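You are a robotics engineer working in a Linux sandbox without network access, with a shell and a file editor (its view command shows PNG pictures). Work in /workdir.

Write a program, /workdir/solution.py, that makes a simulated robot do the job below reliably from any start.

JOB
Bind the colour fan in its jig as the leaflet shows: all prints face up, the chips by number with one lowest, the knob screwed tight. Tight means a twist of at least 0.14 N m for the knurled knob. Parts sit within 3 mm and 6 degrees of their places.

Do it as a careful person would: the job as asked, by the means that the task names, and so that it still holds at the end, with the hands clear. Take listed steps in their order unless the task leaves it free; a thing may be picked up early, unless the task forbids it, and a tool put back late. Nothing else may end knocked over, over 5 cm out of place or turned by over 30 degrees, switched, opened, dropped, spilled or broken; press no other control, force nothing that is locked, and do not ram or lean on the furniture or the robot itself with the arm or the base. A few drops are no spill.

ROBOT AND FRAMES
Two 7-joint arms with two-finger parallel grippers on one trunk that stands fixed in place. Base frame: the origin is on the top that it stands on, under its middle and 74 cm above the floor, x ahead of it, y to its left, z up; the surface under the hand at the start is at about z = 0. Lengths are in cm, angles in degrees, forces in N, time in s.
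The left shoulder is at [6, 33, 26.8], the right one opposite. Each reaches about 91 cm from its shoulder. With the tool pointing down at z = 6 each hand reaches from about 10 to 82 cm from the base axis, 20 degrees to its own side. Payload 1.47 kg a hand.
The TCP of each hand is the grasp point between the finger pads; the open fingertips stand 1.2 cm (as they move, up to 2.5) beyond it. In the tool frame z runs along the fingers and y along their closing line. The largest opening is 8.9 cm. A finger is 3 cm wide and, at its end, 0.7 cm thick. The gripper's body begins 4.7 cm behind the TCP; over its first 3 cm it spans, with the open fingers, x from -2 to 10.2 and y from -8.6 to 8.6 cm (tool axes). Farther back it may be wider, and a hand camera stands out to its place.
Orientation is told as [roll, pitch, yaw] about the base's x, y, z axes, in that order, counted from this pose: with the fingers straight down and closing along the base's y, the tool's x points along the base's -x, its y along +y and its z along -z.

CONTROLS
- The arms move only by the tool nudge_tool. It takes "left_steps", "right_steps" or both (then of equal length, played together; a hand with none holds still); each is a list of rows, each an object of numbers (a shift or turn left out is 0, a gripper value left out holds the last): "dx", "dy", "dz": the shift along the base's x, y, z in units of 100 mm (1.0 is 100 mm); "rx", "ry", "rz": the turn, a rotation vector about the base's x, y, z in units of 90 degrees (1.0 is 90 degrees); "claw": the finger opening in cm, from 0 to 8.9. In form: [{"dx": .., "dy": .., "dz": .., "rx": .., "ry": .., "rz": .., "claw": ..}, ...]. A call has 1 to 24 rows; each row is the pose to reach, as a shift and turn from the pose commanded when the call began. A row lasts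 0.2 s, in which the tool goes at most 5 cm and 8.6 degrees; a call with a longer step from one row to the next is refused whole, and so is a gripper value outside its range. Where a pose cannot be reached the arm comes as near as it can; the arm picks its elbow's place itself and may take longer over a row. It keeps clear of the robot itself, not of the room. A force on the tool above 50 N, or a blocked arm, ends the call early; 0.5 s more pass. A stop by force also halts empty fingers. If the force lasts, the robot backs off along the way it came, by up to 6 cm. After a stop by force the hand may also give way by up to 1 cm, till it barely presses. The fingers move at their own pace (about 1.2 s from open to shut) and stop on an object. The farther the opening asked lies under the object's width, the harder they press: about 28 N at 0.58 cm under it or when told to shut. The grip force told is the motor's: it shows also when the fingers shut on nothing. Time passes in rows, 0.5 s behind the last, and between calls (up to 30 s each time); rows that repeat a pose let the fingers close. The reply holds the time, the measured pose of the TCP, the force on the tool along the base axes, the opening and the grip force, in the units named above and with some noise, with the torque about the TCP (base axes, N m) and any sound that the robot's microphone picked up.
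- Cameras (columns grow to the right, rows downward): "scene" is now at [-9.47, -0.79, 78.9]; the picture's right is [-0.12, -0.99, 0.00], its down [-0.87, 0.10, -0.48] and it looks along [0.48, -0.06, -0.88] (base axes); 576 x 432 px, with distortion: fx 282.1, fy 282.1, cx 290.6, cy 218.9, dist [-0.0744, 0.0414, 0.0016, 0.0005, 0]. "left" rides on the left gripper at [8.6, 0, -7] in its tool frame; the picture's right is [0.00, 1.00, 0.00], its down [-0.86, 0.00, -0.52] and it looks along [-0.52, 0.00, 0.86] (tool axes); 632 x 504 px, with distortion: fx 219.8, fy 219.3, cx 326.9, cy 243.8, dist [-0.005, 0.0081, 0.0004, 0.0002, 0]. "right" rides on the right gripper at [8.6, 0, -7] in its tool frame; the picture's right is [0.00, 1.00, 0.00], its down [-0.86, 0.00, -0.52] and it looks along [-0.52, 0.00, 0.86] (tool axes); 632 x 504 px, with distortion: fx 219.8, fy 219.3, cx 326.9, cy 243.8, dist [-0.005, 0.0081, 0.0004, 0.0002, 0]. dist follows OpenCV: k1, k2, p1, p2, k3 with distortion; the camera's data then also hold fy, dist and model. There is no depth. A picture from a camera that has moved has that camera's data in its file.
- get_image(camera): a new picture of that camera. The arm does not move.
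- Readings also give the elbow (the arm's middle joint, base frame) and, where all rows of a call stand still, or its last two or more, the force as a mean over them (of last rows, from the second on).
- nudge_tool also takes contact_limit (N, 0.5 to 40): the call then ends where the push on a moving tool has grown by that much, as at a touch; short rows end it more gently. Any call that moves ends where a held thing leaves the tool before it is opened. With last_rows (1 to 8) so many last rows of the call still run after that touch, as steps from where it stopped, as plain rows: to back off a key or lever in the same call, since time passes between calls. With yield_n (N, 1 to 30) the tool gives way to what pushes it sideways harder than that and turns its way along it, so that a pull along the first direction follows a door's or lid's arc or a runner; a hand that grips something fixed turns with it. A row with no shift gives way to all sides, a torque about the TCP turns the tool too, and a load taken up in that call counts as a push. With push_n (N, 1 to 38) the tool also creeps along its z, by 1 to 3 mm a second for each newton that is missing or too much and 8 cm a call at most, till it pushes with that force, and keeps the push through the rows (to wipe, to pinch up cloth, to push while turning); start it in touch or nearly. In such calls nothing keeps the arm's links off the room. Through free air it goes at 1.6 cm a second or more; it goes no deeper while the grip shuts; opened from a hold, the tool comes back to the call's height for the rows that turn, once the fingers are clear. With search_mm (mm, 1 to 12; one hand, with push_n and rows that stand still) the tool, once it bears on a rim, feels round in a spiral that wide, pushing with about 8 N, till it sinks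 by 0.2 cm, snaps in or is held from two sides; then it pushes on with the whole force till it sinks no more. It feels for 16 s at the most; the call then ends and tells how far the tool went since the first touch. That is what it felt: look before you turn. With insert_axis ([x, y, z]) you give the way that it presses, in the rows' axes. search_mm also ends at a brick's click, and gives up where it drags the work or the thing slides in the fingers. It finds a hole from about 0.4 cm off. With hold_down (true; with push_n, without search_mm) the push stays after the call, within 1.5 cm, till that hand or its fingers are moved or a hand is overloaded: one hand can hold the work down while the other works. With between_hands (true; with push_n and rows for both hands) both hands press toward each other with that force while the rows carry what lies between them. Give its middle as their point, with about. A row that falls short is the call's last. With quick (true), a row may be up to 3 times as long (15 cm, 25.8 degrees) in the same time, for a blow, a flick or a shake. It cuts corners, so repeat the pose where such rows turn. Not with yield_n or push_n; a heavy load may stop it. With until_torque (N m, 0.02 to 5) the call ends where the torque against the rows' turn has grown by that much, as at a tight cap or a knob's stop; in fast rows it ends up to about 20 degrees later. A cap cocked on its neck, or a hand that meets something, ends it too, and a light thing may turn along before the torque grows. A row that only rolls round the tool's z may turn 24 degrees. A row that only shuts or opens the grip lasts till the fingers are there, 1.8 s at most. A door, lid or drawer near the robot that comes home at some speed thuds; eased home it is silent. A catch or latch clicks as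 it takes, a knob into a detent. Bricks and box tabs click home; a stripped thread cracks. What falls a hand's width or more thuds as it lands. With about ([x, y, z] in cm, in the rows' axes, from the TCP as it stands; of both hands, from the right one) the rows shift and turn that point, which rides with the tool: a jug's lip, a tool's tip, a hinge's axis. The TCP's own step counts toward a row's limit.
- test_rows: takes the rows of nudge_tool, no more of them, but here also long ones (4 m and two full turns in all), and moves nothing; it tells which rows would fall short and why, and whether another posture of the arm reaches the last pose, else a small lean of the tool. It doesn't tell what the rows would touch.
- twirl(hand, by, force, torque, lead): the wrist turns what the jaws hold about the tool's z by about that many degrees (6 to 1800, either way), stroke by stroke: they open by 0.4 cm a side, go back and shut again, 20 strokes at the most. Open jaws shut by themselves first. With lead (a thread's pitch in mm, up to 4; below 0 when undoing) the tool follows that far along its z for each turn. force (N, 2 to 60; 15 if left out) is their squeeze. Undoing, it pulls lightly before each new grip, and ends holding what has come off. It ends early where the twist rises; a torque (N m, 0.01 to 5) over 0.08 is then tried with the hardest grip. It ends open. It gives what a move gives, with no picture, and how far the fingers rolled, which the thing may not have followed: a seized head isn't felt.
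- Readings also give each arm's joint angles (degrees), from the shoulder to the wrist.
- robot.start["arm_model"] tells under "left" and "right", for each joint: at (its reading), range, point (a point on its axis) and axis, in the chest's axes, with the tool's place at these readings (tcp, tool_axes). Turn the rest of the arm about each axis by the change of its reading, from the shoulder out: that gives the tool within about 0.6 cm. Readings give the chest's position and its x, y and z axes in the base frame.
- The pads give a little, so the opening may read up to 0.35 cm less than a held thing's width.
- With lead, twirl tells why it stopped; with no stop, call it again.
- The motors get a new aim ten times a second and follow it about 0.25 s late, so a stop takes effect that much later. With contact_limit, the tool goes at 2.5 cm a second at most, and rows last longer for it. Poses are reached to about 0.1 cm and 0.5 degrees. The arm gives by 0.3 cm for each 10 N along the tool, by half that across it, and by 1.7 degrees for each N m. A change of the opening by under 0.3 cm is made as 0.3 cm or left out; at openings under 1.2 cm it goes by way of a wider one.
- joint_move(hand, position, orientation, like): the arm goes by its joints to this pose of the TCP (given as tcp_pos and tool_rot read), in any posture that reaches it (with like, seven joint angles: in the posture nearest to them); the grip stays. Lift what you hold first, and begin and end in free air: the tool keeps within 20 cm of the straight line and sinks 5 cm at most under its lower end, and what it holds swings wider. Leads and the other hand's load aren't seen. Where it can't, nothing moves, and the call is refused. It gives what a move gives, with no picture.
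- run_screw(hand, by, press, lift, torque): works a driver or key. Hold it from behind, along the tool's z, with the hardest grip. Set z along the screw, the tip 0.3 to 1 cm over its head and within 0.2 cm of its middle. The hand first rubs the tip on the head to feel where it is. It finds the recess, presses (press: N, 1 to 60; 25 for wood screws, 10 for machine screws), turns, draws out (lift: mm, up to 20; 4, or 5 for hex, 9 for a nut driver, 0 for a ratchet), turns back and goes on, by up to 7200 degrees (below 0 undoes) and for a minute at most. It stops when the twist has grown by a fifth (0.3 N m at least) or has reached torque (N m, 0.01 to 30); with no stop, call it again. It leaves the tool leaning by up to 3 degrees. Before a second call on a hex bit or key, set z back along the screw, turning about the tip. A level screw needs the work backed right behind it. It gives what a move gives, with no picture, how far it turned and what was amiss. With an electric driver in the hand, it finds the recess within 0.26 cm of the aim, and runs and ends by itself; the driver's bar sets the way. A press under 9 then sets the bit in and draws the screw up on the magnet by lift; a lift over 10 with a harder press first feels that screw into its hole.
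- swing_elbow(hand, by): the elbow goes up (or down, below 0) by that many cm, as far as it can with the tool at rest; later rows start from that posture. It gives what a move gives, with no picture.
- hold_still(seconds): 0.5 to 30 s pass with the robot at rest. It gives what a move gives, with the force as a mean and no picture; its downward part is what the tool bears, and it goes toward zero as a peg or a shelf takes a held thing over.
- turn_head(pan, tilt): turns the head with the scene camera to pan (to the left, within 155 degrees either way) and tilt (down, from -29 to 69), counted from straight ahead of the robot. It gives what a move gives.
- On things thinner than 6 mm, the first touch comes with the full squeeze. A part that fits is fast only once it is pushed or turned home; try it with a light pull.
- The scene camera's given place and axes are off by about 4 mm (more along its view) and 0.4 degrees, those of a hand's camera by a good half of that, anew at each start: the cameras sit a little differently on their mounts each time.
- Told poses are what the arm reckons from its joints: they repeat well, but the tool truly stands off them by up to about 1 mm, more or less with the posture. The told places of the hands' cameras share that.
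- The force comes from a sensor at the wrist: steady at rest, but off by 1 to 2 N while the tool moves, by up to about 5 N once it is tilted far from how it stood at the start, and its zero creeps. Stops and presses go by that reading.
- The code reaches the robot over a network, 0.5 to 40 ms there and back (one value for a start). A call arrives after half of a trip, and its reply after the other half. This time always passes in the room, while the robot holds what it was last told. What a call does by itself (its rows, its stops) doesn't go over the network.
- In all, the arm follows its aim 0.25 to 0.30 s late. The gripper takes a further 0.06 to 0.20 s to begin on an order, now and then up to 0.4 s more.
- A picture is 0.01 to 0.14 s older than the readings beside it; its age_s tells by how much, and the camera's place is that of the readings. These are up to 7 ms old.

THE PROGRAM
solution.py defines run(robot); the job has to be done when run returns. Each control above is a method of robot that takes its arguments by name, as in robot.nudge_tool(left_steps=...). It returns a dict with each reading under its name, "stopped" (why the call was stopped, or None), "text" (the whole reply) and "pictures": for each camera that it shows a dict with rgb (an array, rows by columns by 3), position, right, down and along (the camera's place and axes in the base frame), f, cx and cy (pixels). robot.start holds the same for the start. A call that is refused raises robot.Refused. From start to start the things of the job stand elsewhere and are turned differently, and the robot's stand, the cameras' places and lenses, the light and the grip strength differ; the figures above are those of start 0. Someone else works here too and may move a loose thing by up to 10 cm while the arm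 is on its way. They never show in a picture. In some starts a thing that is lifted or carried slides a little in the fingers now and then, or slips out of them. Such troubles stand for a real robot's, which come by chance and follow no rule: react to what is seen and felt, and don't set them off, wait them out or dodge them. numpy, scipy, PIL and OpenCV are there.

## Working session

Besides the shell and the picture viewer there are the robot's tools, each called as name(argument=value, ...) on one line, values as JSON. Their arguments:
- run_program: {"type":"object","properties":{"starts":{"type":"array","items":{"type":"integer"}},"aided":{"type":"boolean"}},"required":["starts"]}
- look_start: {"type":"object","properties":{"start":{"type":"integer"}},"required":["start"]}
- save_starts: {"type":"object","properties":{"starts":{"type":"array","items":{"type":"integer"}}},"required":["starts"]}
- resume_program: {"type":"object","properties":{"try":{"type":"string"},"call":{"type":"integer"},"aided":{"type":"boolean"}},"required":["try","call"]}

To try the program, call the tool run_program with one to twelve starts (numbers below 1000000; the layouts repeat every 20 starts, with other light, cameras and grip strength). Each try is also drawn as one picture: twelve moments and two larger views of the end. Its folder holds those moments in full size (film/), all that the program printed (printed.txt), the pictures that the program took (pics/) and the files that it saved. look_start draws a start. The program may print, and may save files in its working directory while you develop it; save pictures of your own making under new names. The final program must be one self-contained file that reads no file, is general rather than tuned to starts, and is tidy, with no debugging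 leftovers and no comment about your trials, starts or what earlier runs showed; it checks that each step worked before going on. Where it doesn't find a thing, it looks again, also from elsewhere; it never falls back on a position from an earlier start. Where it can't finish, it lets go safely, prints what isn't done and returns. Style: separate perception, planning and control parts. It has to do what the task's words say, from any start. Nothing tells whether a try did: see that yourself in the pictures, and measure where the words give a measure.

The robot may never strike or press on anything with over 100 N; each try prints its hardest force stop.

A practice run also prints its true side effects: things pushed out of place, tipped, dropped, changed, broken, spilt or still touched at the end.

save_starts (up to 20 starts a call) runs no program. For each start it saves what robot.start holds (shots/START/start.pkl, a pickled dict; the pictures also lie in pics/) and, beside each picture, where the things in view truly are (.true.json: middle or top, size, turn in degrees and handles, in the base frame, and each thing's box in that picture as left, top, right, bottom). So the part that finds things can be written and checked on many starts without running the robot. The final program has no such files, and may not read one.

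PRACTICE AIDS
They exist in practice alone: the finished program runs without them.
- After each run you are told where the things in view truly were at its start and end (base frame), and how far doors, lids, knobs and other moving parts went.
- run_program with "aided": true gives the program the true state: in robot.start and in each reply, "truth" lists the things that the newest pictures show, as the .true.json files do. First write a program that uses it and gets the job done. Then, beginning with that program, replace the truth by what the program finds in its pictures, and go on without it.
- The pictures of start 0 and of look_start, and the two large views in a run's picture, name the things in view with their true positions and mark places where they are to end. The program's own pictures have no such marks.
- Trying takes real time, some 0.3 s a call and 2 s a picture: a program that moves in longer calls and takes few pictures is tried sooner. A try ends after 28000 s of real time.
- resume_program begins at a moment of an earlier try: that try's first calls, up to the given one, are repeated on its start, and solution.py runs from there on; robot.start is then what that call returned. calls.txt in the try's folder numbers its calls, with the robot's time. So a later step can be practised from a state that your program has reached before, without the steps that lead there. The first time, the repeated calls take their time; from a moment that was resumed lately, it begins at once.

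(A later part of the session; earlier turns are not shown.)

```bash
cd /workdir && ls runs | tail -5 && wc -l src/*.py && cat src/55_plan.py
```

```text
039_start15
039_start18
039_start3
039_start6
039_start8
    84 src/00_head.py
   100 src/10_geometry.py
   329 src/20_view.py
   422 src/30_parts.py
   110 src/35_knob.py
    81 src/50_arm.py
   357 src/55_plan.py
   147 src/70_hand.py
   441 src/80_job.py
  2071 total
def lattice(*spans, step=1.0):
    return box(*(np.linspace(low, high, int(np.ceil(abs(high - low) / step)) + 1) for low, high in spans))


class Room:
    """What stands in the way of the grippers, and the ways that keep clear of it."""

    def __init__(self, jig):
        self.jig = jig
        self.stack_top = BED_TOP
        self.post_top = BED_TOP

    def add(self, step):
        """Notes that a part is in its place."""
        self.post_top = POST_TOP
        if isinstance(step, StripStep):
            self.stack_top = step.seat + step.part.base

    def blocks(self):
        """Boxes as (frame, lowest corner, highest corner), with their margins."""
        leaflet = self.jig @ frame((LEAFLET_X, 0, 0), spin(y=30))
        return [(self.jig, (3.35, -2.9, 0), (5.1, 2.9, GUIDE_TOP + 0.3)),
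                (self.jig, (-7.6, -5.6, -1), (7.6, 5.6, PLATE_TOP - 0.35)),
                (self.jig, (-5.8, -1.8, 0), (5.3, 1.8, self.stack_top - 0.15)),
                (self.jig, (POCKET_X - 0.6, -0.6, 0), (POCKET_X + 0.6, 0.6, self.post_top)),
                (leaflet, (-1.5, -21.5, -2), (12, 25, 32))]

    def is_clear(self, tool, opening):
        half, tip = opening / 2, fingertip_depth(opening)
        finger = np.vstack([lattice((-1.5, 1.5), (half, half + 0.7), (tip - 3.7, tip)),
                            lattice((-1.5, 1.5), (half + 0.2, half + 2.6), (tip - 5.4, tip - 3.3))])
        body = apply(tool, np.vstack([lattice((-2, 3.75), (-half - 4.2, half + 4.2), (-7.7, -4.7)),
                                      lattice((3.75, 10.5), (-2.5, 2.5), (-10.5, -4.7)),
                                      lattice((-4, 4), (-5, 5), (-26, -8), step=2.0)]))
        points = np.vstack([body, apply(tool, finger), apply(tool, finger * (1, -1, 1))])
        return body[:, 2].min() > RAIL_TOP + 0.8 and np.hypot(*body.T[:2]).min() > TRUNK_RADIUS and not any(
            ((local > low) & (local < high)).all(-1).any()
            for pose, low, high in self.blocks() for local in [apply(inverse(pose), points)])

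    def way(self, arm, start, goal, load, opening):
        """Up, across and down: round the leaflet, and turning the way that does not wind up the wrist.

        `load` lists the corners of what is carried, in the tool frame.
        """
        height = CARRY_HEIGHT + max(pose[2, 3] - lowest(pose, load) for pose in (start, goal))
        first, last = aloft(start, height), aloft(goal, height)
        middle = between(first, last, 0.5)
        if abs(wrapped(arm.twist(middle) - (arm.twist(first) + arm.twist(last)) / 2)) > 90:
            middle = frame(middle[:3, 3], spin(z=180) @ middle[:3, :3])
        for bow in (0, 4, 8, 12):
            way = [first, shifted(middle, -bow * self.jig[:3, 0]), last, goal]
            if all(self.is_clear(pose, opening) for pose in path_through(first, way[1:3], 4.0, 15.0)):
                break
        return way

    def allows(self, arm, angles, waypoints, opening):
        """Whether the arm can go from a posture straight through the waypoints."""
        poses = path_through(arm.chain(angles)[0], waypoints, 4.0, 15.0)
        postures = arm.follow(angles, poses)
        return (postures is not None
                and all(arm.slack(q) > JOINT_SLACK and arm.left_extent(q) < LEFT_LIMIT for q in postures)
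                and all(self.is_clear(pose, opening) and self.trespass(arm, pose) < TRESPASS_LIMIT for pose in poses))

    def trespass(self, arm, tool):
        """How far the wrist is past the jig, on the other arm's side."""
        return (self.jig[1, 3] - apply(tool, (0, 0, -24))[1]) * np.sign(arm.shoulder[1])

    def posture_for(self, arm, waypoints, opening):
        """A posture at travel height from which the arm can go through the waypoints, or None."""
        if all(self.is_clear(pose, opening) for pose in waypoints):
            for swivel in (30, 15, 45) if arm.shoulder[1] > 0 else (0, -25):
                angles = arm.posture(aloft(waypoints[0]), swivel)
                if angles is not None and self.allows(arm, angles, waypoints, opening):
                    return angles
        return None

    def swing_is_clear(self, arm, start, end, opening):
        return all(self.is_clear(arm.chain(angles)[0], opening) for angles in np.linspace(start, end, 16)[1:-1])

    def rests(self, part, pose):
        """The heights of what may be under a part."""
        x, y, _ = apply(inverse(self.jig), pose[:3, 3])
        if np.hypot(x - POCKET_X, y) < 0.5:
            return POCKET_FLOOR, self.stack_top
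        return (PLATE_TOP, self.stack_top) if abs(x) < 7.5 and abs(y) < 5.5 else part.rests

    def is_shaky(self, part, pose):
        """Whether a part lies on a stack so low that a push on its edge would roll it off the narrow bed."""
        x, y, z = apply(inverse(self.jig) @ pose, lattice(*zip(part.hull.min(0), part.hull.max(0)), step=0.5)).T
        above = (abs(x) < 5.5) & (abs(y) < 1.8) & (z > self.stack_top - 0.2)
        return BED_TOP < self.post_top and self.stack_top < BED_TOP + 1.4 and above.any()

    def is_crowded(self, pose):
        """Whether a part lies on the jig's plate or in the lane between that and a rack."""
        x, y, _ = apply(inverse(self.jig), pose[:3, 3])
        return abs(x) < 9 and 1.8 < abs(y) < 10.5

    def front(self, pose):
        """The bearing from which the stack does not hide a part."""
        y = apply(inverse(self.jig), pose[:3, 3])[1]
        return heading(self.jig) + 90 * np.sign(y) if self.is_crowded(pose) else 0.0

    def spots(self):
        """Places between the jig and the leaflet where a part may be put down, with x toward the hand's camera."""
        return [self.jig @ level(12.5, y, 0, yaw) for y in (0, -3, 3) for yaw in (90, -90, 60, -60, 120, -120, 0, 180)]

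    def perches(self):
        """Places where a strip lies across the stack."""
        return [self.jig @ level(x, y, self.stack_top, yaw)
                for y, x, yaw in product((0, 1, -1), (-0.2, -1.0), (90, -90))]

    def escapes(self, pose, free_side):
        """Routes, as shifts one after the other, that may drag a part free. From beside the jig the best one
        leads past the guides to the bare table ahead; elsewhere it leads down the part's slope or to its free side."""
        x, y, _ = apply(inverse(self.jig), pose[:3, 3])
        ahead, outward = self.jig[:3, 0], self.jig[:3, 1] * np.sign(y)
        downhill = pose[:3, 2] * np.sign(pose[2, 2]) * (1, 1, 0)
        routes = [[3 * unit(downhill)]] if np.linalg.norm(downhill) > 0.15 else []
        routes += [] if free_side is None else [[3 * free_side]]
        if x < 10 and abs(y) < 10:
            lane = max(abs(y), 5.0)
            out = [(lane - abs(y)) * outward, (12 - x) * ahead, (3.5 - lane) * outward]
            return [out, out[:2], [-6 * ahead], *routes, [(8 - abs(y)) * outward]]
        return routes + [[-3 * outward], [3 * outward], [-3 * ahead], [3 * ahead]]


def aloft(pose, height=TRAVEL_HEIGHT):
    return raised(pose, max(pose[2, 3], height))


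def pinch(point, yaw=0.0, lean=0.0):
    """The tool's pose with the fingertips' middle over a point and their lowest corner level with it."""
    axes = tool_axes(yaw, lean)
    return frame(point + UP * PAD_WIDTH / 2 * abs(np.sin(np.radians(lean))) - PAD_TIP * axes[:, 2], axes)


def fingertip_height(tool):
    return lowest(tool, box((-PAD_WIDTH / 2, PAD_WIDTH / 2), (0,), (PAD_TIP,)))


def opening_for(width):
    return max(width + 1.5, 3.0)


def is_same_grip(a, b):
    """Whether two poses of the tool bring the fingertips to about the same places."""
    tips = frame((0, 0, PAD_TIP))
    return distance(a @ tips, b @ tips) < 0.9 and abs(a[:3, 1] @ b[:3, 1]) > 0.97


def yaws_near(yaw, step):
    return [yaw + turn for turn in sorted(range(step - 180, 181, step), key=abs)]


def rolled(choices, by):
    """The choices with the first few moved to the end, so that each attempt begins with another."""
    choices = list(choices)
    by %= max(len(choices), 1)
    return choices[by:] + choices[:by]


class Step:
    """How one part is taken and where it goes.

    `seat` is the height of the part's underside in the jig, `entry` that of the first thing it has to pass
    on its way down, and `caught` that from which it can only go home. `eye` is the point of its underside
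    that goes over the pocket. `probes` are the shifts with which it is offered, one after the other.
    `drops_home` tells whether it is well placed even if it has fallen there.
    """

    x, entry, caught, drops_home = POCKET_X, POST_TOP, POCKET_FLOOR + POST_SHOULDER - 0.25, True
    probes = 0.2 * np.array([(0, 0), (0, 0), (1, 0), (-1, 0), (0, 1), (0, -1)])

    def __init__(self, part, width, seat):
        self.part, self.width, self.seat = part, width, seat
        self.opening = opening_for(width)
        self.eye = POCKET_X - self.x, 0, -part.base

    def place(self, jig, underside):
        return jig @ level(self.x, 0, underside + self.part.base)

    def is_home(self, jig, pose):
        miss = inverse(self.place(jig, self.seat)) @ pose
        return np.linalg.norm(miss[:2, 3]) < 0.35 and abs(miss[2, 3]) < 0.3 and tilt(miss) < 5

    def is_on_post(self, jig, pose):
        x, y, z = apply(inverse(jig) @ pose, self.eye)
        return np.hypot(x - POCKET_X, y) < 0.45 and z < POST_TOP - 0.2

    def hangs(self, jig, pose):
        """Whether the part has stuck on its way down the post."""
        return self.drops_home and self.is_on_post(jig, pose) and tilt(pose) < 45

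    def width_in(self, tool, pose):
        """How wide the part is between the fingers."""
        return np.ptp(self.part.hull[:, 2]) if abs(tool[:3, 1] @ pose[:3, 2]) > 0.7 else self.width

    def grasps(self, pose, room, attempt):
        """Pairs of the part's pose and the tool's pose in it, fit to put it in its place; the best first."""
        yaws = (0, 45, -45, 90, -90) + (() if room.is_crowded(pose) else (180, 135, -135))
        for yaw in rolled(yaws, attempt) if tilt(pose) < 12 else ():
            yield level(*pose[:3, 3], room.front(pose) + yaw), pinch((0, 0, self.reach - self.part.base))

    def turns(self, pose, room):
        """Ways to make the part lie better: the tool's pose to take it, its lean to let it go, and spots for that.

        A round part is taken to a free spot, near the pads' edge if need be. In a lane they keep close to the plate.
        """
        underside = lowest(pose, self.part.hull)
        yaws = yaws_near(room.front(pose), 45) if abs(pose[2, 2]) > 0.9 else yaws_near(bearing(pose[:3, 2]), 180)
        asides = (-0.9, -0.45, 0, 0.45, 0.9) if underside < PLATE_TOP / 2 else (0, 0.45, 0.9)
        for yaw, aside in product(yaws, asides):
            outward = np.sign(np.cos(np.radians(yaw - room.front(pose))))
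            tips = np.r_[pose[:2, 3], underside + self.reach] + spin(z=yaw) @ (aside * outward, 0, 0)
            yield pinch(tips, yaw), 0, room.spots()

    def transfers(self, pose, room, attempt):
        """Pairs of tool poses, to take the part by one of its turns and to let it go."""
        for take, lean, spots in rolled(self.turns(pose, room), attempt):
            for spot in spots:
                leave = frame(axes=spot[:3, :3] @ tool_axes(0, lean))
                part = leave @ inverse(take) @ pose
                underside = min(lowest(part, self.part.hull), fingertip_height(leave))
                yield take, shifted(leave, spot[:3, 3] - (*part[:2, 3], underside))

    def presses(self, pose):
        """Poses of the shut fingers that bear on the part, as low as they may come when they drag it."""
        corners = apply(pose, self.part.hull)
        for aside, yaw in product((0, 0.9), yaws_near(0, 90)):
            yield pinch(np.r_[corners.mean(0)[:2], corners[:, 2].min() + 0.3] + spin(z=yaw) @ (aside, 0, 0), yaw)


class StripStep(Step):
    x = STRIP_X

    def __init__(self, strip, seat):
        super().__init__(strip, STRIP_WIDTH, seat)

    def is_home(self, jig, pose):
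        return super().is_home(jig, pose) and abs(wrapped(heading(pose) - heading(jig))) < 5

    def hangs(self, jig, pose):
        return super().hangs(jig, pose) and abs(wrapped(heading(pose) - heading(jig))) < 5

    def grips(self, face, stations, leans):
        """Grips across a strip, in the frame of its upper face, that keep the lower finger off the ground.

        A leaning hand needs room under the strip. Higher than the rails, another strip may lie right
        beneath it, which the fingers have to leave out.
        """
        slope, ground = abs(face[2, 1]), lowest(face, self.part.hull)
        for along, turn, lean in product(stations, (0, 180), leans):
            edge = lowest(face, box((along,), (-1.8, 1.8), (-self.part.base,)))
            has_room = edge > min(ground + 0.4, RAIL_TOP - 0.2)
            if slope < 0.7 and edge - 1.45 * slope > min(ground, RAIL_TOP) - 0.25 and (has_room or not lean):
                dip = min(0.35 + 0.02 * abs(lean), 0.68) if lean or edge < RAIL_TOP + 0.05 else 0.2
                yield pinch((along, 0, -self.part.base - dip), turn, lean), lean

    def grasps(self, pose, room, attempt):
        if pose[2, 2] > 0:
            for grip, _ in self.grips(pose, rolled((0.5, -0.7, 1.7), attempt), (0, 12, 20, 28, -15)):
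                yield pose, grip

    def turns(self, pose, room):
        """A strip is moved to a free spot. One that stands on its edge is taken by its faces and let go aslant,
        to fall face up. One that is face down is stood on its end past upright, to fall over; to make room
        for that grip, it is laid across the stack."""
        up = np.sign(pose[2, 1])
        for along, way in product((0, 1.5, -1.5, 3.5, -3.5), (1, -1)) if abs(pose[2, 1]) > 0.7 else ():
            axes = np.array([(way, 0, 0), (0, 0, way * up), (0, -up, 0)]).T
            grip = frame((along, up * (STRIP_WIDTH / 2 - 0.9 + PAD_TIP), -self.part.base / 2), axes)
            yield pose @ grip, 0, [spot @ frame(axes=spin(x=-25 * way * up)) for spot in room.spots()]
        face, goals = pose, [room.spots()]
        if pose[2, 2] < 0:
            face, goals = self.part.overturned(pose), [room.perches(), room.spots()]
            for along in (3.6, -3.6):
                for grip, _ in self.grips(face, (along,), (-55,)):
                    if grip[0, 2] * along < 0:
                        yield face @ grip, 55, [spot @ level(-3.6, 0, 0) for spot in room.spots()]
        for spots, (grip, lean) in product(goals, self.grips(face, (0, 2, -2, 3.6, -3.6), (0, -20, 20))):
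            yield face @ grip, lean, spots

    def presses(self, pose):
        """On the middle of its face, or nearer to its upper edge the more steeply it stands."""
        across = unit(np.cross(UP, pose[:3, 0]))
        best = STRIP_WIDTH / 2 * pose[2, 1] * pose[:3, 1] @ across
        middle = np.r_[pose[:2, 3], lowest(pose, self.part.hull) + self.part.base]
        for aside, turn in product(sorted(np.arange(-1.2, 1.3, 0.3), key=lambda y: abs(y - best)), (90, -90, 0, 180)):
            yield pinch(middle + aside * across, heading(pose) + turn)


class PostStep(Step):
    entry, caught, drops_home = BED_TOP, POCKET_FLOOR + 0.2, False
    probes = 0.1 * np.array([(0, 0), (0, 0), (1, 0), (-1, 0), (0, 1), (0, -1), (1, 1), (-1, -1), (1, -1), (-1, 1),
                             (2, 0), (-2, 0)])

    def __init__(self):
        super().__init__(Post(), POST_WIDTH, POCKET_FLOOR)

    def is_on_post(self, jig, pose):
        return False

    def grasps(self, pose, room, attempt):
        yaws = rolled(yaws_near(wrapped(heading(pose), 90), 90), attempt) if tilt(pose) < 10 else ()
        for lean, yaw in product((0, 15), yaws):
            yield level(*pose[:3, 3], yaw), pinch((0, 0, 2.5), 0, lean)

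    def turns(self, pose, room):
        """A fallen post is stood on its head if the hand can lean toward its tip, else moved to a free spot."""
        slope, tip = tilt(pose), bearing(pose[:3, 2])
        points = [apply(pose, (0, 0, along)) - 0.5 * UP for along in (3.4, 2.8, 4.0)]
        for point in points:
            yield pinch(point, tip, 23), max(23 - slope, -64), room.spots()
            yield pinch(point, tip + 180, -0.6 * slope), min(0.4 * slope, 34), room.spots()
        for point, yaw in product(points, (tip, tip + 180)):
            yield pinch(point, yaw), 0, room.spots()

    def presses(self, pose):
        return super().presses(pose) if tilt(pose) > 45 else ()


class WasherStep(Step):
    reach = -0.1

    def __init__(self, seat):
        super().__init__(Washer(), WASHER_WIDTH, seat)


class KnobStep(Step):
    reach, caught, drops_home = 0.25, POST_TOP - 0.2, False

    def __init__(self, seat):
        super().__init__(Knob(), KNOB_WIDTH, seat)

    def turns(self, pose, room):
        """The hand takes the knob leaning one way and lets it go leaning the other; it then tips onto
        the nearest face. One that lies upside down comes to lie on its side first. From beside the jig
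        it is moved to a free spot before that, if it stands on its rim by the top of its faces."""
        slope, axis = tilt(pose), bearing(pose[:3, 2])
        if slope > 12 and not room.is_crowded(pose):
            lean, aside = (22, -0.2) if slope > 135 else (12, 0.95)
            for yaw in yaws_near(0, 30) if slope > 168 else [axis]:
                tips = np.r_[pose[:2, 3], lowest(pose, self.part.hull) + 0.15] + spin(z=yaw) @ (aside, 0, 0)
                yield pinch(tips, yaw, lean), max(lean - slope, -58), room.spots()
        for yaw in (axis + 90, axis - 90) if abs(slope - 90) < 15 else ():
            yield pinch(pose[:3, 3] + 0.2 * UP, yaw), 0, [spot @ level(0, 0, 0, 90) for spot in room.spots()]
        yield from super().turns(pose, room)


def assembly_steps():
    steps, height = [PostStep()], BED_TOP
    for strip in Strip.in_order():
        steps.append(StripStep(strip, height))
        height += strip.base
    return steps + [WasherStep(height), KnobStep(height + WASHER_THICKNESS)]
```

```bash
cd /workdir && cat src/80_job.py
```

```text
# =============================================================================
# Control: the job
# =============================================================================

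class Job:
    """Takes the steps in order, each with a check and with further attempts.

    `busy` is the hand that is not parked. `trail` lists where the part at hand was seen or let go.
    `blocked` lists the tool's poses at which something kept a finger from getting beside it, and
    `free_side` points away from the last such thing.
    """

    def __init__(self, robot):
        self.robot = robot
        self.readings = dict(robot.start)
        self.left, self.right = (Hand(robot, side, self.readings) for side in ("left", "right"))
        self.steps = assembly_steps()
        self.done = 0
        self.room = None
        self.busy = None
        self.overviews = {}
        self.trail = []
        self.blocked = []
        self.free_side = None

    def run(self):
        self.prepare()
        for step in self.steps[self.done:]:
            log('=========', step.part.name); checkpoint(self)  #dev
            self.install(step)
            self.room.add(step)
            self.done += 1

    def prepare(self):
        self.room = Room(self.find_jig())
        self.park(self.left)
        for hand, side in ((self.right, -1), (self.left, 1)):
            self.calibrate(hand)
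            for x, y in OVERVIEWS[:2]:
                self.overview(x, y * side)

    # ---- moving about ----

    def hands_for(self, point):
        """The hands that may go to a point, the nearer first."""
        aside = point[1] - self.room.jig[1, 3]
        hands = (self.left, self.right) if aside > 4 else (self.right, self.left)
        return hands if abs(aside) < 12 else hands[:1]

    def park(self, hand):
        side = 1 if hand is self.left else -1
        for ahead in (3, 7):
            pose = frame(self.room.jig[:3, 3] + (ahead, 31 * side, 16), tool_axes(0))
            if self.swing(hand, pose, self.room.posture_for(hand.arm, [pose], hand.opening)):
                self.busy = None
                return
        raise Mishap(f"the {hand.side} hand has no way to its resting place")

    def swing(self, hand, pose, angles):
        """Takes an empty hand to a pose by way of the posture above it; tells whether there was a way."""
        if angles is None:
            return False
        hand.go(aloft(hand.pose))
        try:
            if not self.room.swing_is_clear(hand.arm, hand.angles, angles, hand.opening):
                back = [shifted(aloft(end), (-6, 0, 10)) for end in (hand.pose, pose)]
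                hand.go(back[0])
                hand.swing_to(back[1], hand.arm.approach(angles, back[1], 6)[0])
            hand.swing_to(aloft(pose), angles)
        except Refusal:
            return False
        hand.go(pose)
        return True

    def travel(self, hand, way, opening, above=0.0):
        """Brings a hand over the first pose of a way that its arm can go on with; tells whether it could."""
        angles = self.room.posture_for(hand.arm, way, opening)
        if angles is None:
            return False
        if self.busy not in (None, hand):
            self.park(self.busy)
        self.busy = hand
        hand.set_opening(opening)
        return self.swing(hand, shifted(way[0], above * UP), angles)

    def look_from(self, point, yaws, hands=None):
        """A picture with the TCP at a point and the camera toward the first yaw that can be had."""
        for hand, yaw, lean in product(hands or self.hands_for(point), yaws, (0, 15)):
            if self.travel(hand, [frame(point, tool_axes(yaw, lean))], hand.opening):
                return hand.look()
        return None

    # ---- finding things ----

    def find_jig(self):
        def pictures():
            yield from (View(self.readings["pictures"][camera]) for camera in ("right", "left", "scene"))
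            for hand, x, y in ((self.left, 30, 24), (self.right, 28, -8), (self.right, 22, -20), (self.left, 24, 16)):
                pose = frame((x, y, 30), tool_axes(0))
                hand.swing_to(pose, hand.arm.posture(pose, 30 if hand is self.left else 0))
                yield hand.look()
        for view in pictures():
            pose, quality = best_of(Jig().find(view))
            log('jig', pose, quality)  #dev
            if quality > 0.75:
                return pose
        raise Mishap("the jig is not to be seen")

    def calibrate(self, hand):
        """Learns from the empty jig how the hand's camera sits, and where the jig is for this arm."""
        jig, views = self.room.jig, []
        for yaw, x, height in ((0, 0, 20), (0, -1, 11), (65, -2, 12), (-65, -2, 12), (0, -4, 9.5)):
            views.append(self.look_from(apply(jig, (x, 0, height)), yaws_near(heading(jig) + yaw, 20), [hand]))
            if len(views) == 1:
                jig, _ = Jig().fit(views, jig, doubt=0.6, tries=12)
        hand.mount, hand.jig, quality = Jig().calibrate(views, jig)
        log('CALIB', hand.side, hand.mount, hand.jig, quality)  #dev
        if quality < 0.6:
            raise Mishap(f"the {hand.side} camera does not make out the jig")
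        self.room.jig = hand.jig

    def overview(self, x, y):
        """A picture from over a place (from the jig), which is kept for the search of later parts."""
        view = self.look_from(apply(self.room.jig, (x, y, 17)), yaws_near(0, 90))
        if view is not None:
            self.overviews[x, y] = view
        return view

    def guesses(self, part):
        """Poses at which a part may be, the likeliest first, each with whether it is plainly seen there."""
        for pose in self.trail[:-4:-1]:
            yield pose, False
        places = [(x, y * side) for x, y in OVERVIEWS for side in ((-1, 1) if y else (1,))]
        at_hand = [] if self.trail else list(self.overviews.values())
        for views in chain([at_hand], ([self.overview(*place)] for place in places)):
            doubtful = []
            for rest, view in product(part.rests, filter(None, views)):
                pose, quality = best_of(part.find(view, rest))
                log('locate', part.name, view.number, pose, quality)  #dev
                if quality > 0.7:
                    yield pose, rest == RAIL_TOP and not self.trail
                elif quality > part.likely:
                    doubtful.append((pose, quality))
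            if doubtful:
                yield best_of(doubtful)[0], False
        grid = [self.room.jig @ level(x, y, RAIL_TOP) for x, y in product((3, -5, 12), range(-40, 41, 8))]
        centre = self.trail[-1] if self.trail else self.room.jig
        for pose in sorted(grid, key=lambda pose: distance(pose, centre)):
            yield pose, False

    def locate(self, part):
        """How a part lies. Only one that is plainly seen on its rails needs no closer look."""
        searched = []
        for guess, plain in self.guesses(part):
            if plain:
                return guess
            if all(distance(guess, other) > 3 for other in searched):
                searched.append(guess)
                pose, quality = self.inspect(part, guess)
                aside = distance(pose, raised(guess, pose[2, 3])) > 3.5
                if quality > 0.7 * part.likely and (aside or self.room.front(pose) != self.room.front(guess)):
                    again = self.inspect(part, pose)
                    pose, quality = again if again[1] > min(quality, part.sure) else (pose, quality)
                if quality > part.sure:
                    return pose
        raise Unfinished(f"the {part.name} is not to be found")

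    def inspect(self, part, guess):
        """The pose of a part near a guess, by pictures from several sides, and its quality."""
        point = np.r_[guess[:2, 3], np.clip(guess[2, 3], RACK_TOP, BED_TOP + 3) + part.look_height]
        views = []
        for side in (70, -70, 0):
            yaws = [yaw for yaw in yaws_near(self.room.front(guess) + side, 35)
                    if all(abs(wrapped(yaw - heading(view.tool))) > 20 for view in views)]
            views += filter(None, [self.look_from(point, yaws)])
        if not views:
            return guess, 0.0
        pose, quality = part.survey(views, guess)
        log('inspect', part.name, guess, '->', pose, quality)  #dev
        return part.bedded(views, pose, self.room.rests(part, pose)), quality

    # ---- one step ----

    def install(self, step):
        """Looks at the part before each attempt, and handles it until it lies in its place."""
        self.trail, self.blocked, pose, tried = [], [], None, []
        self.left.seeks_brass = self.right.seeks_brass = isinstance(step, KnobStep)
        for _ in range(ATTEMPTS):
            try:
                before, pose = pose, self.locate(step.part)
                self.trail.append(pose)
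                if before is not None and (distance(before, pose) > 1.5 or abs(tilt(before) - tilt(pose)) > 30):
                    self.blocked, tried = [], []
                if step.drops_home and step.is_home(self.room.jig, pose) or self.handle(step, pose, tried):
                    return
            except Mishap as mishap:
                print(f"{step.part.name}: {mishap}")
                log('MISHAP', step.part.name, str(mishap))  #dev
                self.recover(step)
        raise Unfinished(f"the {step.part.name} could not be put in place")

    def handle(self, step, pose, tried):
        """Uses the first means that fits, and tells whether that has put the part in its place.

        `tried` lists the means used since the part last moved; the more they are, the later one is begun with.
        A part that lies too close to something is dragged away from that first, but one on a shaky stack last.
        """
        choices = [self.tamp, self.put_in]
        if not step.is_on_post(self.room.jig, pose):
            choices += [self.turn, self.drag]
        if not self.room.is_shaky(step.part, pose):
            choices = rolled(choices, len(tried) if self.free_side is None else -1)
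        for means in choices:
            tried.append(means)
            if means(step, pose, tried.count(means) - 1):
                return means == self.put_in
            tried.pop()
        self.blocked = []
        raise Mishap("the hands cannot get at it")

    def recover(self, step):
        """Frees the busy hand, and notes where its part is to be looked for."""
        hand = self.busy
        if hand is None or hand.held is None:
            return
        with suppress(Mishap):
            if hand.holds():
                self.put_back(step, hand)
        pose, hand.held = hand.pose @ hand.held, None
        seat = step.place(hand.jig, step.seat)
        behind = between(pose, hand.taken_at, 3 / max(distance(pose, hand.taken_at), 3))
        self.trail.append(seat if distance(raised(pose, 0), raised(seat, 0)) < 1 else raised(behind, RAIL_TOP))
        hand.set_opening(max(hand.opening, step.width + 1.2))

    def put_back(self, step, hand):
        """Lowers what the hand holds to where it was taken."""
        above = shifted(hand.taken_at @ inverse(hand.held), UP)
        hand.move(*self.way(step, hand, above))
        hand.press(shifted(above, -1.3 * UP))

    def way(self, step, hand, goal):
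        return self.room.way(hand.arm, hand.pose, goal, apply(hand.held, step.part.hull), step.opening)

    def fetch(self, step, hand, pose, take, leave):
        """Takes the part with the tool at `take`, if the arm can go on to `leave`; tells whether it can."""
        width = step.width_in(take, pose)
        opening = opening_for(width)
        if any(is_same_grip(take, other) for other in self.blocked):
            return False
        if not all(self.room.is_clear(tool, opening) for tool in (take, leave)):
            return False
        way = self.room.way(hand.arm, take, leave, apply(inverse(take) @ pose, step.part.hull), step.opening)
        if not self.travel(hand, [take, *way], opening, 4.5):
            return False
        log('fetch', hand.side, pose, 'take', take, 'leave', leave)  #dev
        # Of a strip that is taken by its faces, the camera would see no more than the edge.
        correction = self.confirm(step, hand, pose) if width > COVER_THICKNESS + 0.1 else np.eye(4)
        self.take(step, hand, correction @ pose, correction @ take)
        return True

    def confirm(self, step, hand, pose):
        """Looks from just over the part; returns how far it lies off the pose."""
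        fitted, quality = step.part.refit([hand.look()], pose)
        log('confirm', step.part.name, pose, '->', fitted, quality)  #dev
        if quality < step.part.likely:
            raise Mishap("it is not where it was seen")
        return level(*fitted[:2, 3], 0, turn_between(pose, fitted)[2]) @ level(*-pose[:2, 3], 0)

    def put_in(self, step, pose, attempt):
        """Takes the part to its place, if it lies fit for that; tells whether it did."""
        for hand, (variant, grip) in product(self.hands_for(pose[:3, 3]), step.grasps(pose, self.room, attempt)):
            if self.fetch(step, hand, variant, variant @ grip, step.place(hand.jig, step.seat + 0.6) @ grip):
                if isinstance(step, KnobStep):
                    self.unscrew(step, hand)
                self.insert(step, hand)
                self.trail.append(step.place(hand.jig, step.seat))
                if isinstance(step, KnobStep):
                    self.tighten(hand)
                self.check(step, hand)
                return True
        return False

    def turn(self, step, pose, attempt):
        """Puts the part down at a free spot so that it lies better, if it can be taken; tells whether it did."""
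        for (take, leave), hand in product(step.transfers(pose, self.room, attempt), self.hands_for(pose[:3, 3])):
            if self.fetch(step, hand, pose, take, leave):
                hand.go(*self.way(step, hand, shifted(leave, UP)))
                hand.press(shifted(leave, -0.4 * UP))
                self.trail.append(hand.pose @ hand.held)
                hand.release(step.opening)
                hand.go(shifted(hand.pose, 5 * UP))
                return True
        return False

    def drag(self, step, pose, attempt):
        """Bears on the part with the fingertips and draws it to where it may be taken; tells whether it did."""
        routes, self.free_side = rolled(self.room.escapes(pose, self.free_side), attempt), None
        for route, press, hand in product(routes, step.presses(pose), self.hands_for(pose[:3, 3])):
            way = [shifted(press, shift) for shift in np.cumsum([np.zeros(3), *route], 0)]
            if self.travel(hand, way, 0.0, np.ptp(apply(pose, step.part.hull)[:, 2]) + 0.5):
                log('drag', hand.side, press, np.array(route)[:, :2])  #dev
                hand.press(shifted(press, -0.5 * UP), stride=0.25)
                hand.draw(route)
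                self.trail.append(shifted(pose, (hand.pose[:3, 3] - press[:3, 3]) * (0.8, 0.8, 0)))
                hand.go(shifted(hand.pose, 3 * UP))
                hand.set_opening(step.opening)
                return True
        return False

    def tamp(self, step, pose, attempt):
        """Pushes a part that hangs on the post down, with a fingertip on either side; tells whether it did."""
        if not step.hangs(self.room.jig, pose):
            return False
        for hand, yaw in product((self.right, self.left), rolled((0, 180), attempt)):
            low = hand.jig @ pinch((POCKET_X, 0, step.seat + step.part.base), yaw)
            above = shifted(low, UP * (POST_TOP + 1 - fingertip_height(low)))
            if self.travel(hand, [above], POST_WIDTH + 0.7):
                log('tamp', hand.side, low)  #dev
                hand.press(low, stride=0.25, force=TAMP_FORCE)
                self.trail.append(step.place(hand.jig, step.seat))
                hand.go(above)
                hand.set_opening(step.opening)
                return True
        return False

    def take(self, step, hand, pose, tool):
        """Goes down around a part and grips it. The fingertips sink as they shut: if they have met
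        the ground, that presses them on it, and keeps them from riding up over a thin part."""
        self.free_side = None
        hand.go(shifted(tool, UP * max(1.6, RAIL_TOP + 0.8 - fingertip_height(tool))))
        touched = hand.press(tool, stride=0.2)
        if hand.pose[2, 3] < tool[2, 3] + 0.5 and hand.grip(pose, step.width_in(tool, pose)):
            return
        if touched:
            self.blocked.append(tool)
            self.free_side = None if self.room.is_shaky(step.part, pose) else hand.bear()
        raise Mishap("the fingers did not get hold of it")

    def insert(self, step, hand):
        """Carries the held part over its place and lowers it there."""
        def tool_at(underside, aside=(0, 0)):
            return step.place(hand.jig, underside) @ level(*aside, 0) @ inverse(hand.held)
        self.loosen(step, hand)
        hand.go(*self.way(step, hand, tool_at(step.entry + 0.6)))
        for count, aside in enumerate(step.probes):
            view = self.gauge(step, hand)
            if isinstance(step, PostStep) and count == 0:
                hand.jig = Jig().aim(view, hand.jig)
            if self.lower(step, hand, tool_at(step.entry + 0.35, aside), tool_at(step.seat)[2, 3]):
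                return
            early = apply(hand.pose @ hand.held, step.eye)[2] - step.entry
            if early > 0.15:
                # The part has slid down in the fingers.
                hand.held = inverse(hand.pose) @ shifted(hand.pose @ hand.held, -early * UP)
            hand.go(shifted(hand.pose, 0.7 * UP))
            hand.go(tool_at(step.entry + 0.6))
        raise Mishap("it does not go down in its place")

    def loosen(self, step, hand):
        """Raises the low end of a held part that is on the post: askew, it would take the post along."""
        pose = hand.pose @ hand.held
        if step.drops_home and step.is_on_post(hand.jig, pose):
            top = apply(pose, step.part.hull)[:, 2].max()
            flat = level(*apply(pose, step.eye)[:2], top, heading(pose)) @ level(-step.eye[0], 0, 0)
            hand.move(flat @ inverse(hand.held), stride=0.5)

    def lower(self, step, hand, start, height):
        """Lowers the tool from a pose to a height; tells whether the held part went in."""
        hand.go(start)
        eye = apply(hand.held, step.eye)
        start = shifted(hand.pose, apply(start, eye) - apply(hand.pose, eye))
        low = raised(start, height)
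        low = shifted(low, UP * max(0.0, self.room.stack_top + 0.1 - fingertip_height(low)))
        if not self.room.is_clear(low, hand.opening):
            raise Mishap("it has slid too far in the fingers")
        entered = raised(start, max(low[2, 3], start[2, 3] - 1.8))
        if not hand.press(start, entered) and entered[2, 3] > low[2, 3]:
            hand.press(low, stride=0.3, force=7)
        log('insert', 'underside', apply(hand.pose, eye)[2], 'short', hand.pose[2, 3] - low[2, 3], inverse(hand.jig @ level(POCKET_X, 0, 0)) @ hand.pose @ hand.held @ level(POCKET_X - step.x, 0, 0))  #dev
        return hand.pose[2, 3] < low[2, 3] + 0.2 or apply(hand.pose, eye)[2] < step.caught

    def gauge(self, step, hand):
        """Measures how the part sits in the fingers; returns the picture."""
        view = hand.look()
        pose, quality = step.part.in_hand(view, hand.pose @ hand.held)
        log('gauge', inverse(hand.pose @ hand.held) @ pose, quality)  #dev
        if quality < step.part.likely:
            raise Mishap("it is not seen in the fingers")
        hand.held = inverse(hand.pose) @ pose
        return view

    def check(self, step, hand):
        """Lets go, and looks whether the part lies in its place."""
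        hand.release(step.opening)
        hand.go(shifted(hand.pose, UP * (POST_TOP + 1.0 - fingertip_height(hand.pose))))
        seat = step.place(hand.jig, step.seat)
        pose, quality = step.part.seated([hand.look()], seat)
        log('check', inverse(seat) @ pose, quality)  #dev
        if quality < step.part.clear or not step.is_home(hand.jig, pose):
            pose, quality = self.inspect(step.part, seat)
        if quality < step.part.likely or not step.is_home(hand.jig, pose):
            raise Mishap("it does not lie in its place")

    # ---- the knob ----

    def unscrew(self, step, hand):
        """Frees the held knob from the post, if that is where it was taken."""
        if distance(hand.taken_at, step.place(hand.jig, step.seat)) < 1.3:
            hand.call("twirl", hand=hand.side, by=-1800, lead=-THREAD_PITCH_MM, force=30)

    def tighten(self, hand):
        """Screws the knob down until two calls in a row end at the full twist."""
        hand.held, tight = None, 0
        for _ in range(8):
            reply = hand.call("twirl", hand=hand.side, by=720, torque=KNOB_TWIST, lead=THREAD_PITCH_MM, force=15)
            tight = tight + 1 if "torque" in (reply["stopped"] or "") else 0
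            if tight == 2:
                return
            hand.go(frame(apply(hand.jig, (POCKET_X, 0, hand.pose[2, 3])), tool_axes(heading(hand.pose))))
        raise Mishap("it does not come tight")

    # ---- the end ----

    def finish(self):
        """Leaves both hands empty and clear of the work."""
        if self.busy is not None:
            self.recover(self.steps[min(self.done, len(self.steps) - 1)])
            self.park(self.busy)


def run(robot):
    job = Job(robot)
    try:
        job.run()
        print("The fan is bound and the knob is tight.")
    except (Mishap, Unfinished) as trouble:
        print(f"Stopped: {trouble}. Not done: {', '.join(step.part.name for step in job.steps[job.done:])}.")
    try:
        job.finish()
    except Mishap as trouble:
        print(f"The hands could not be parked: {trouble}.")
```

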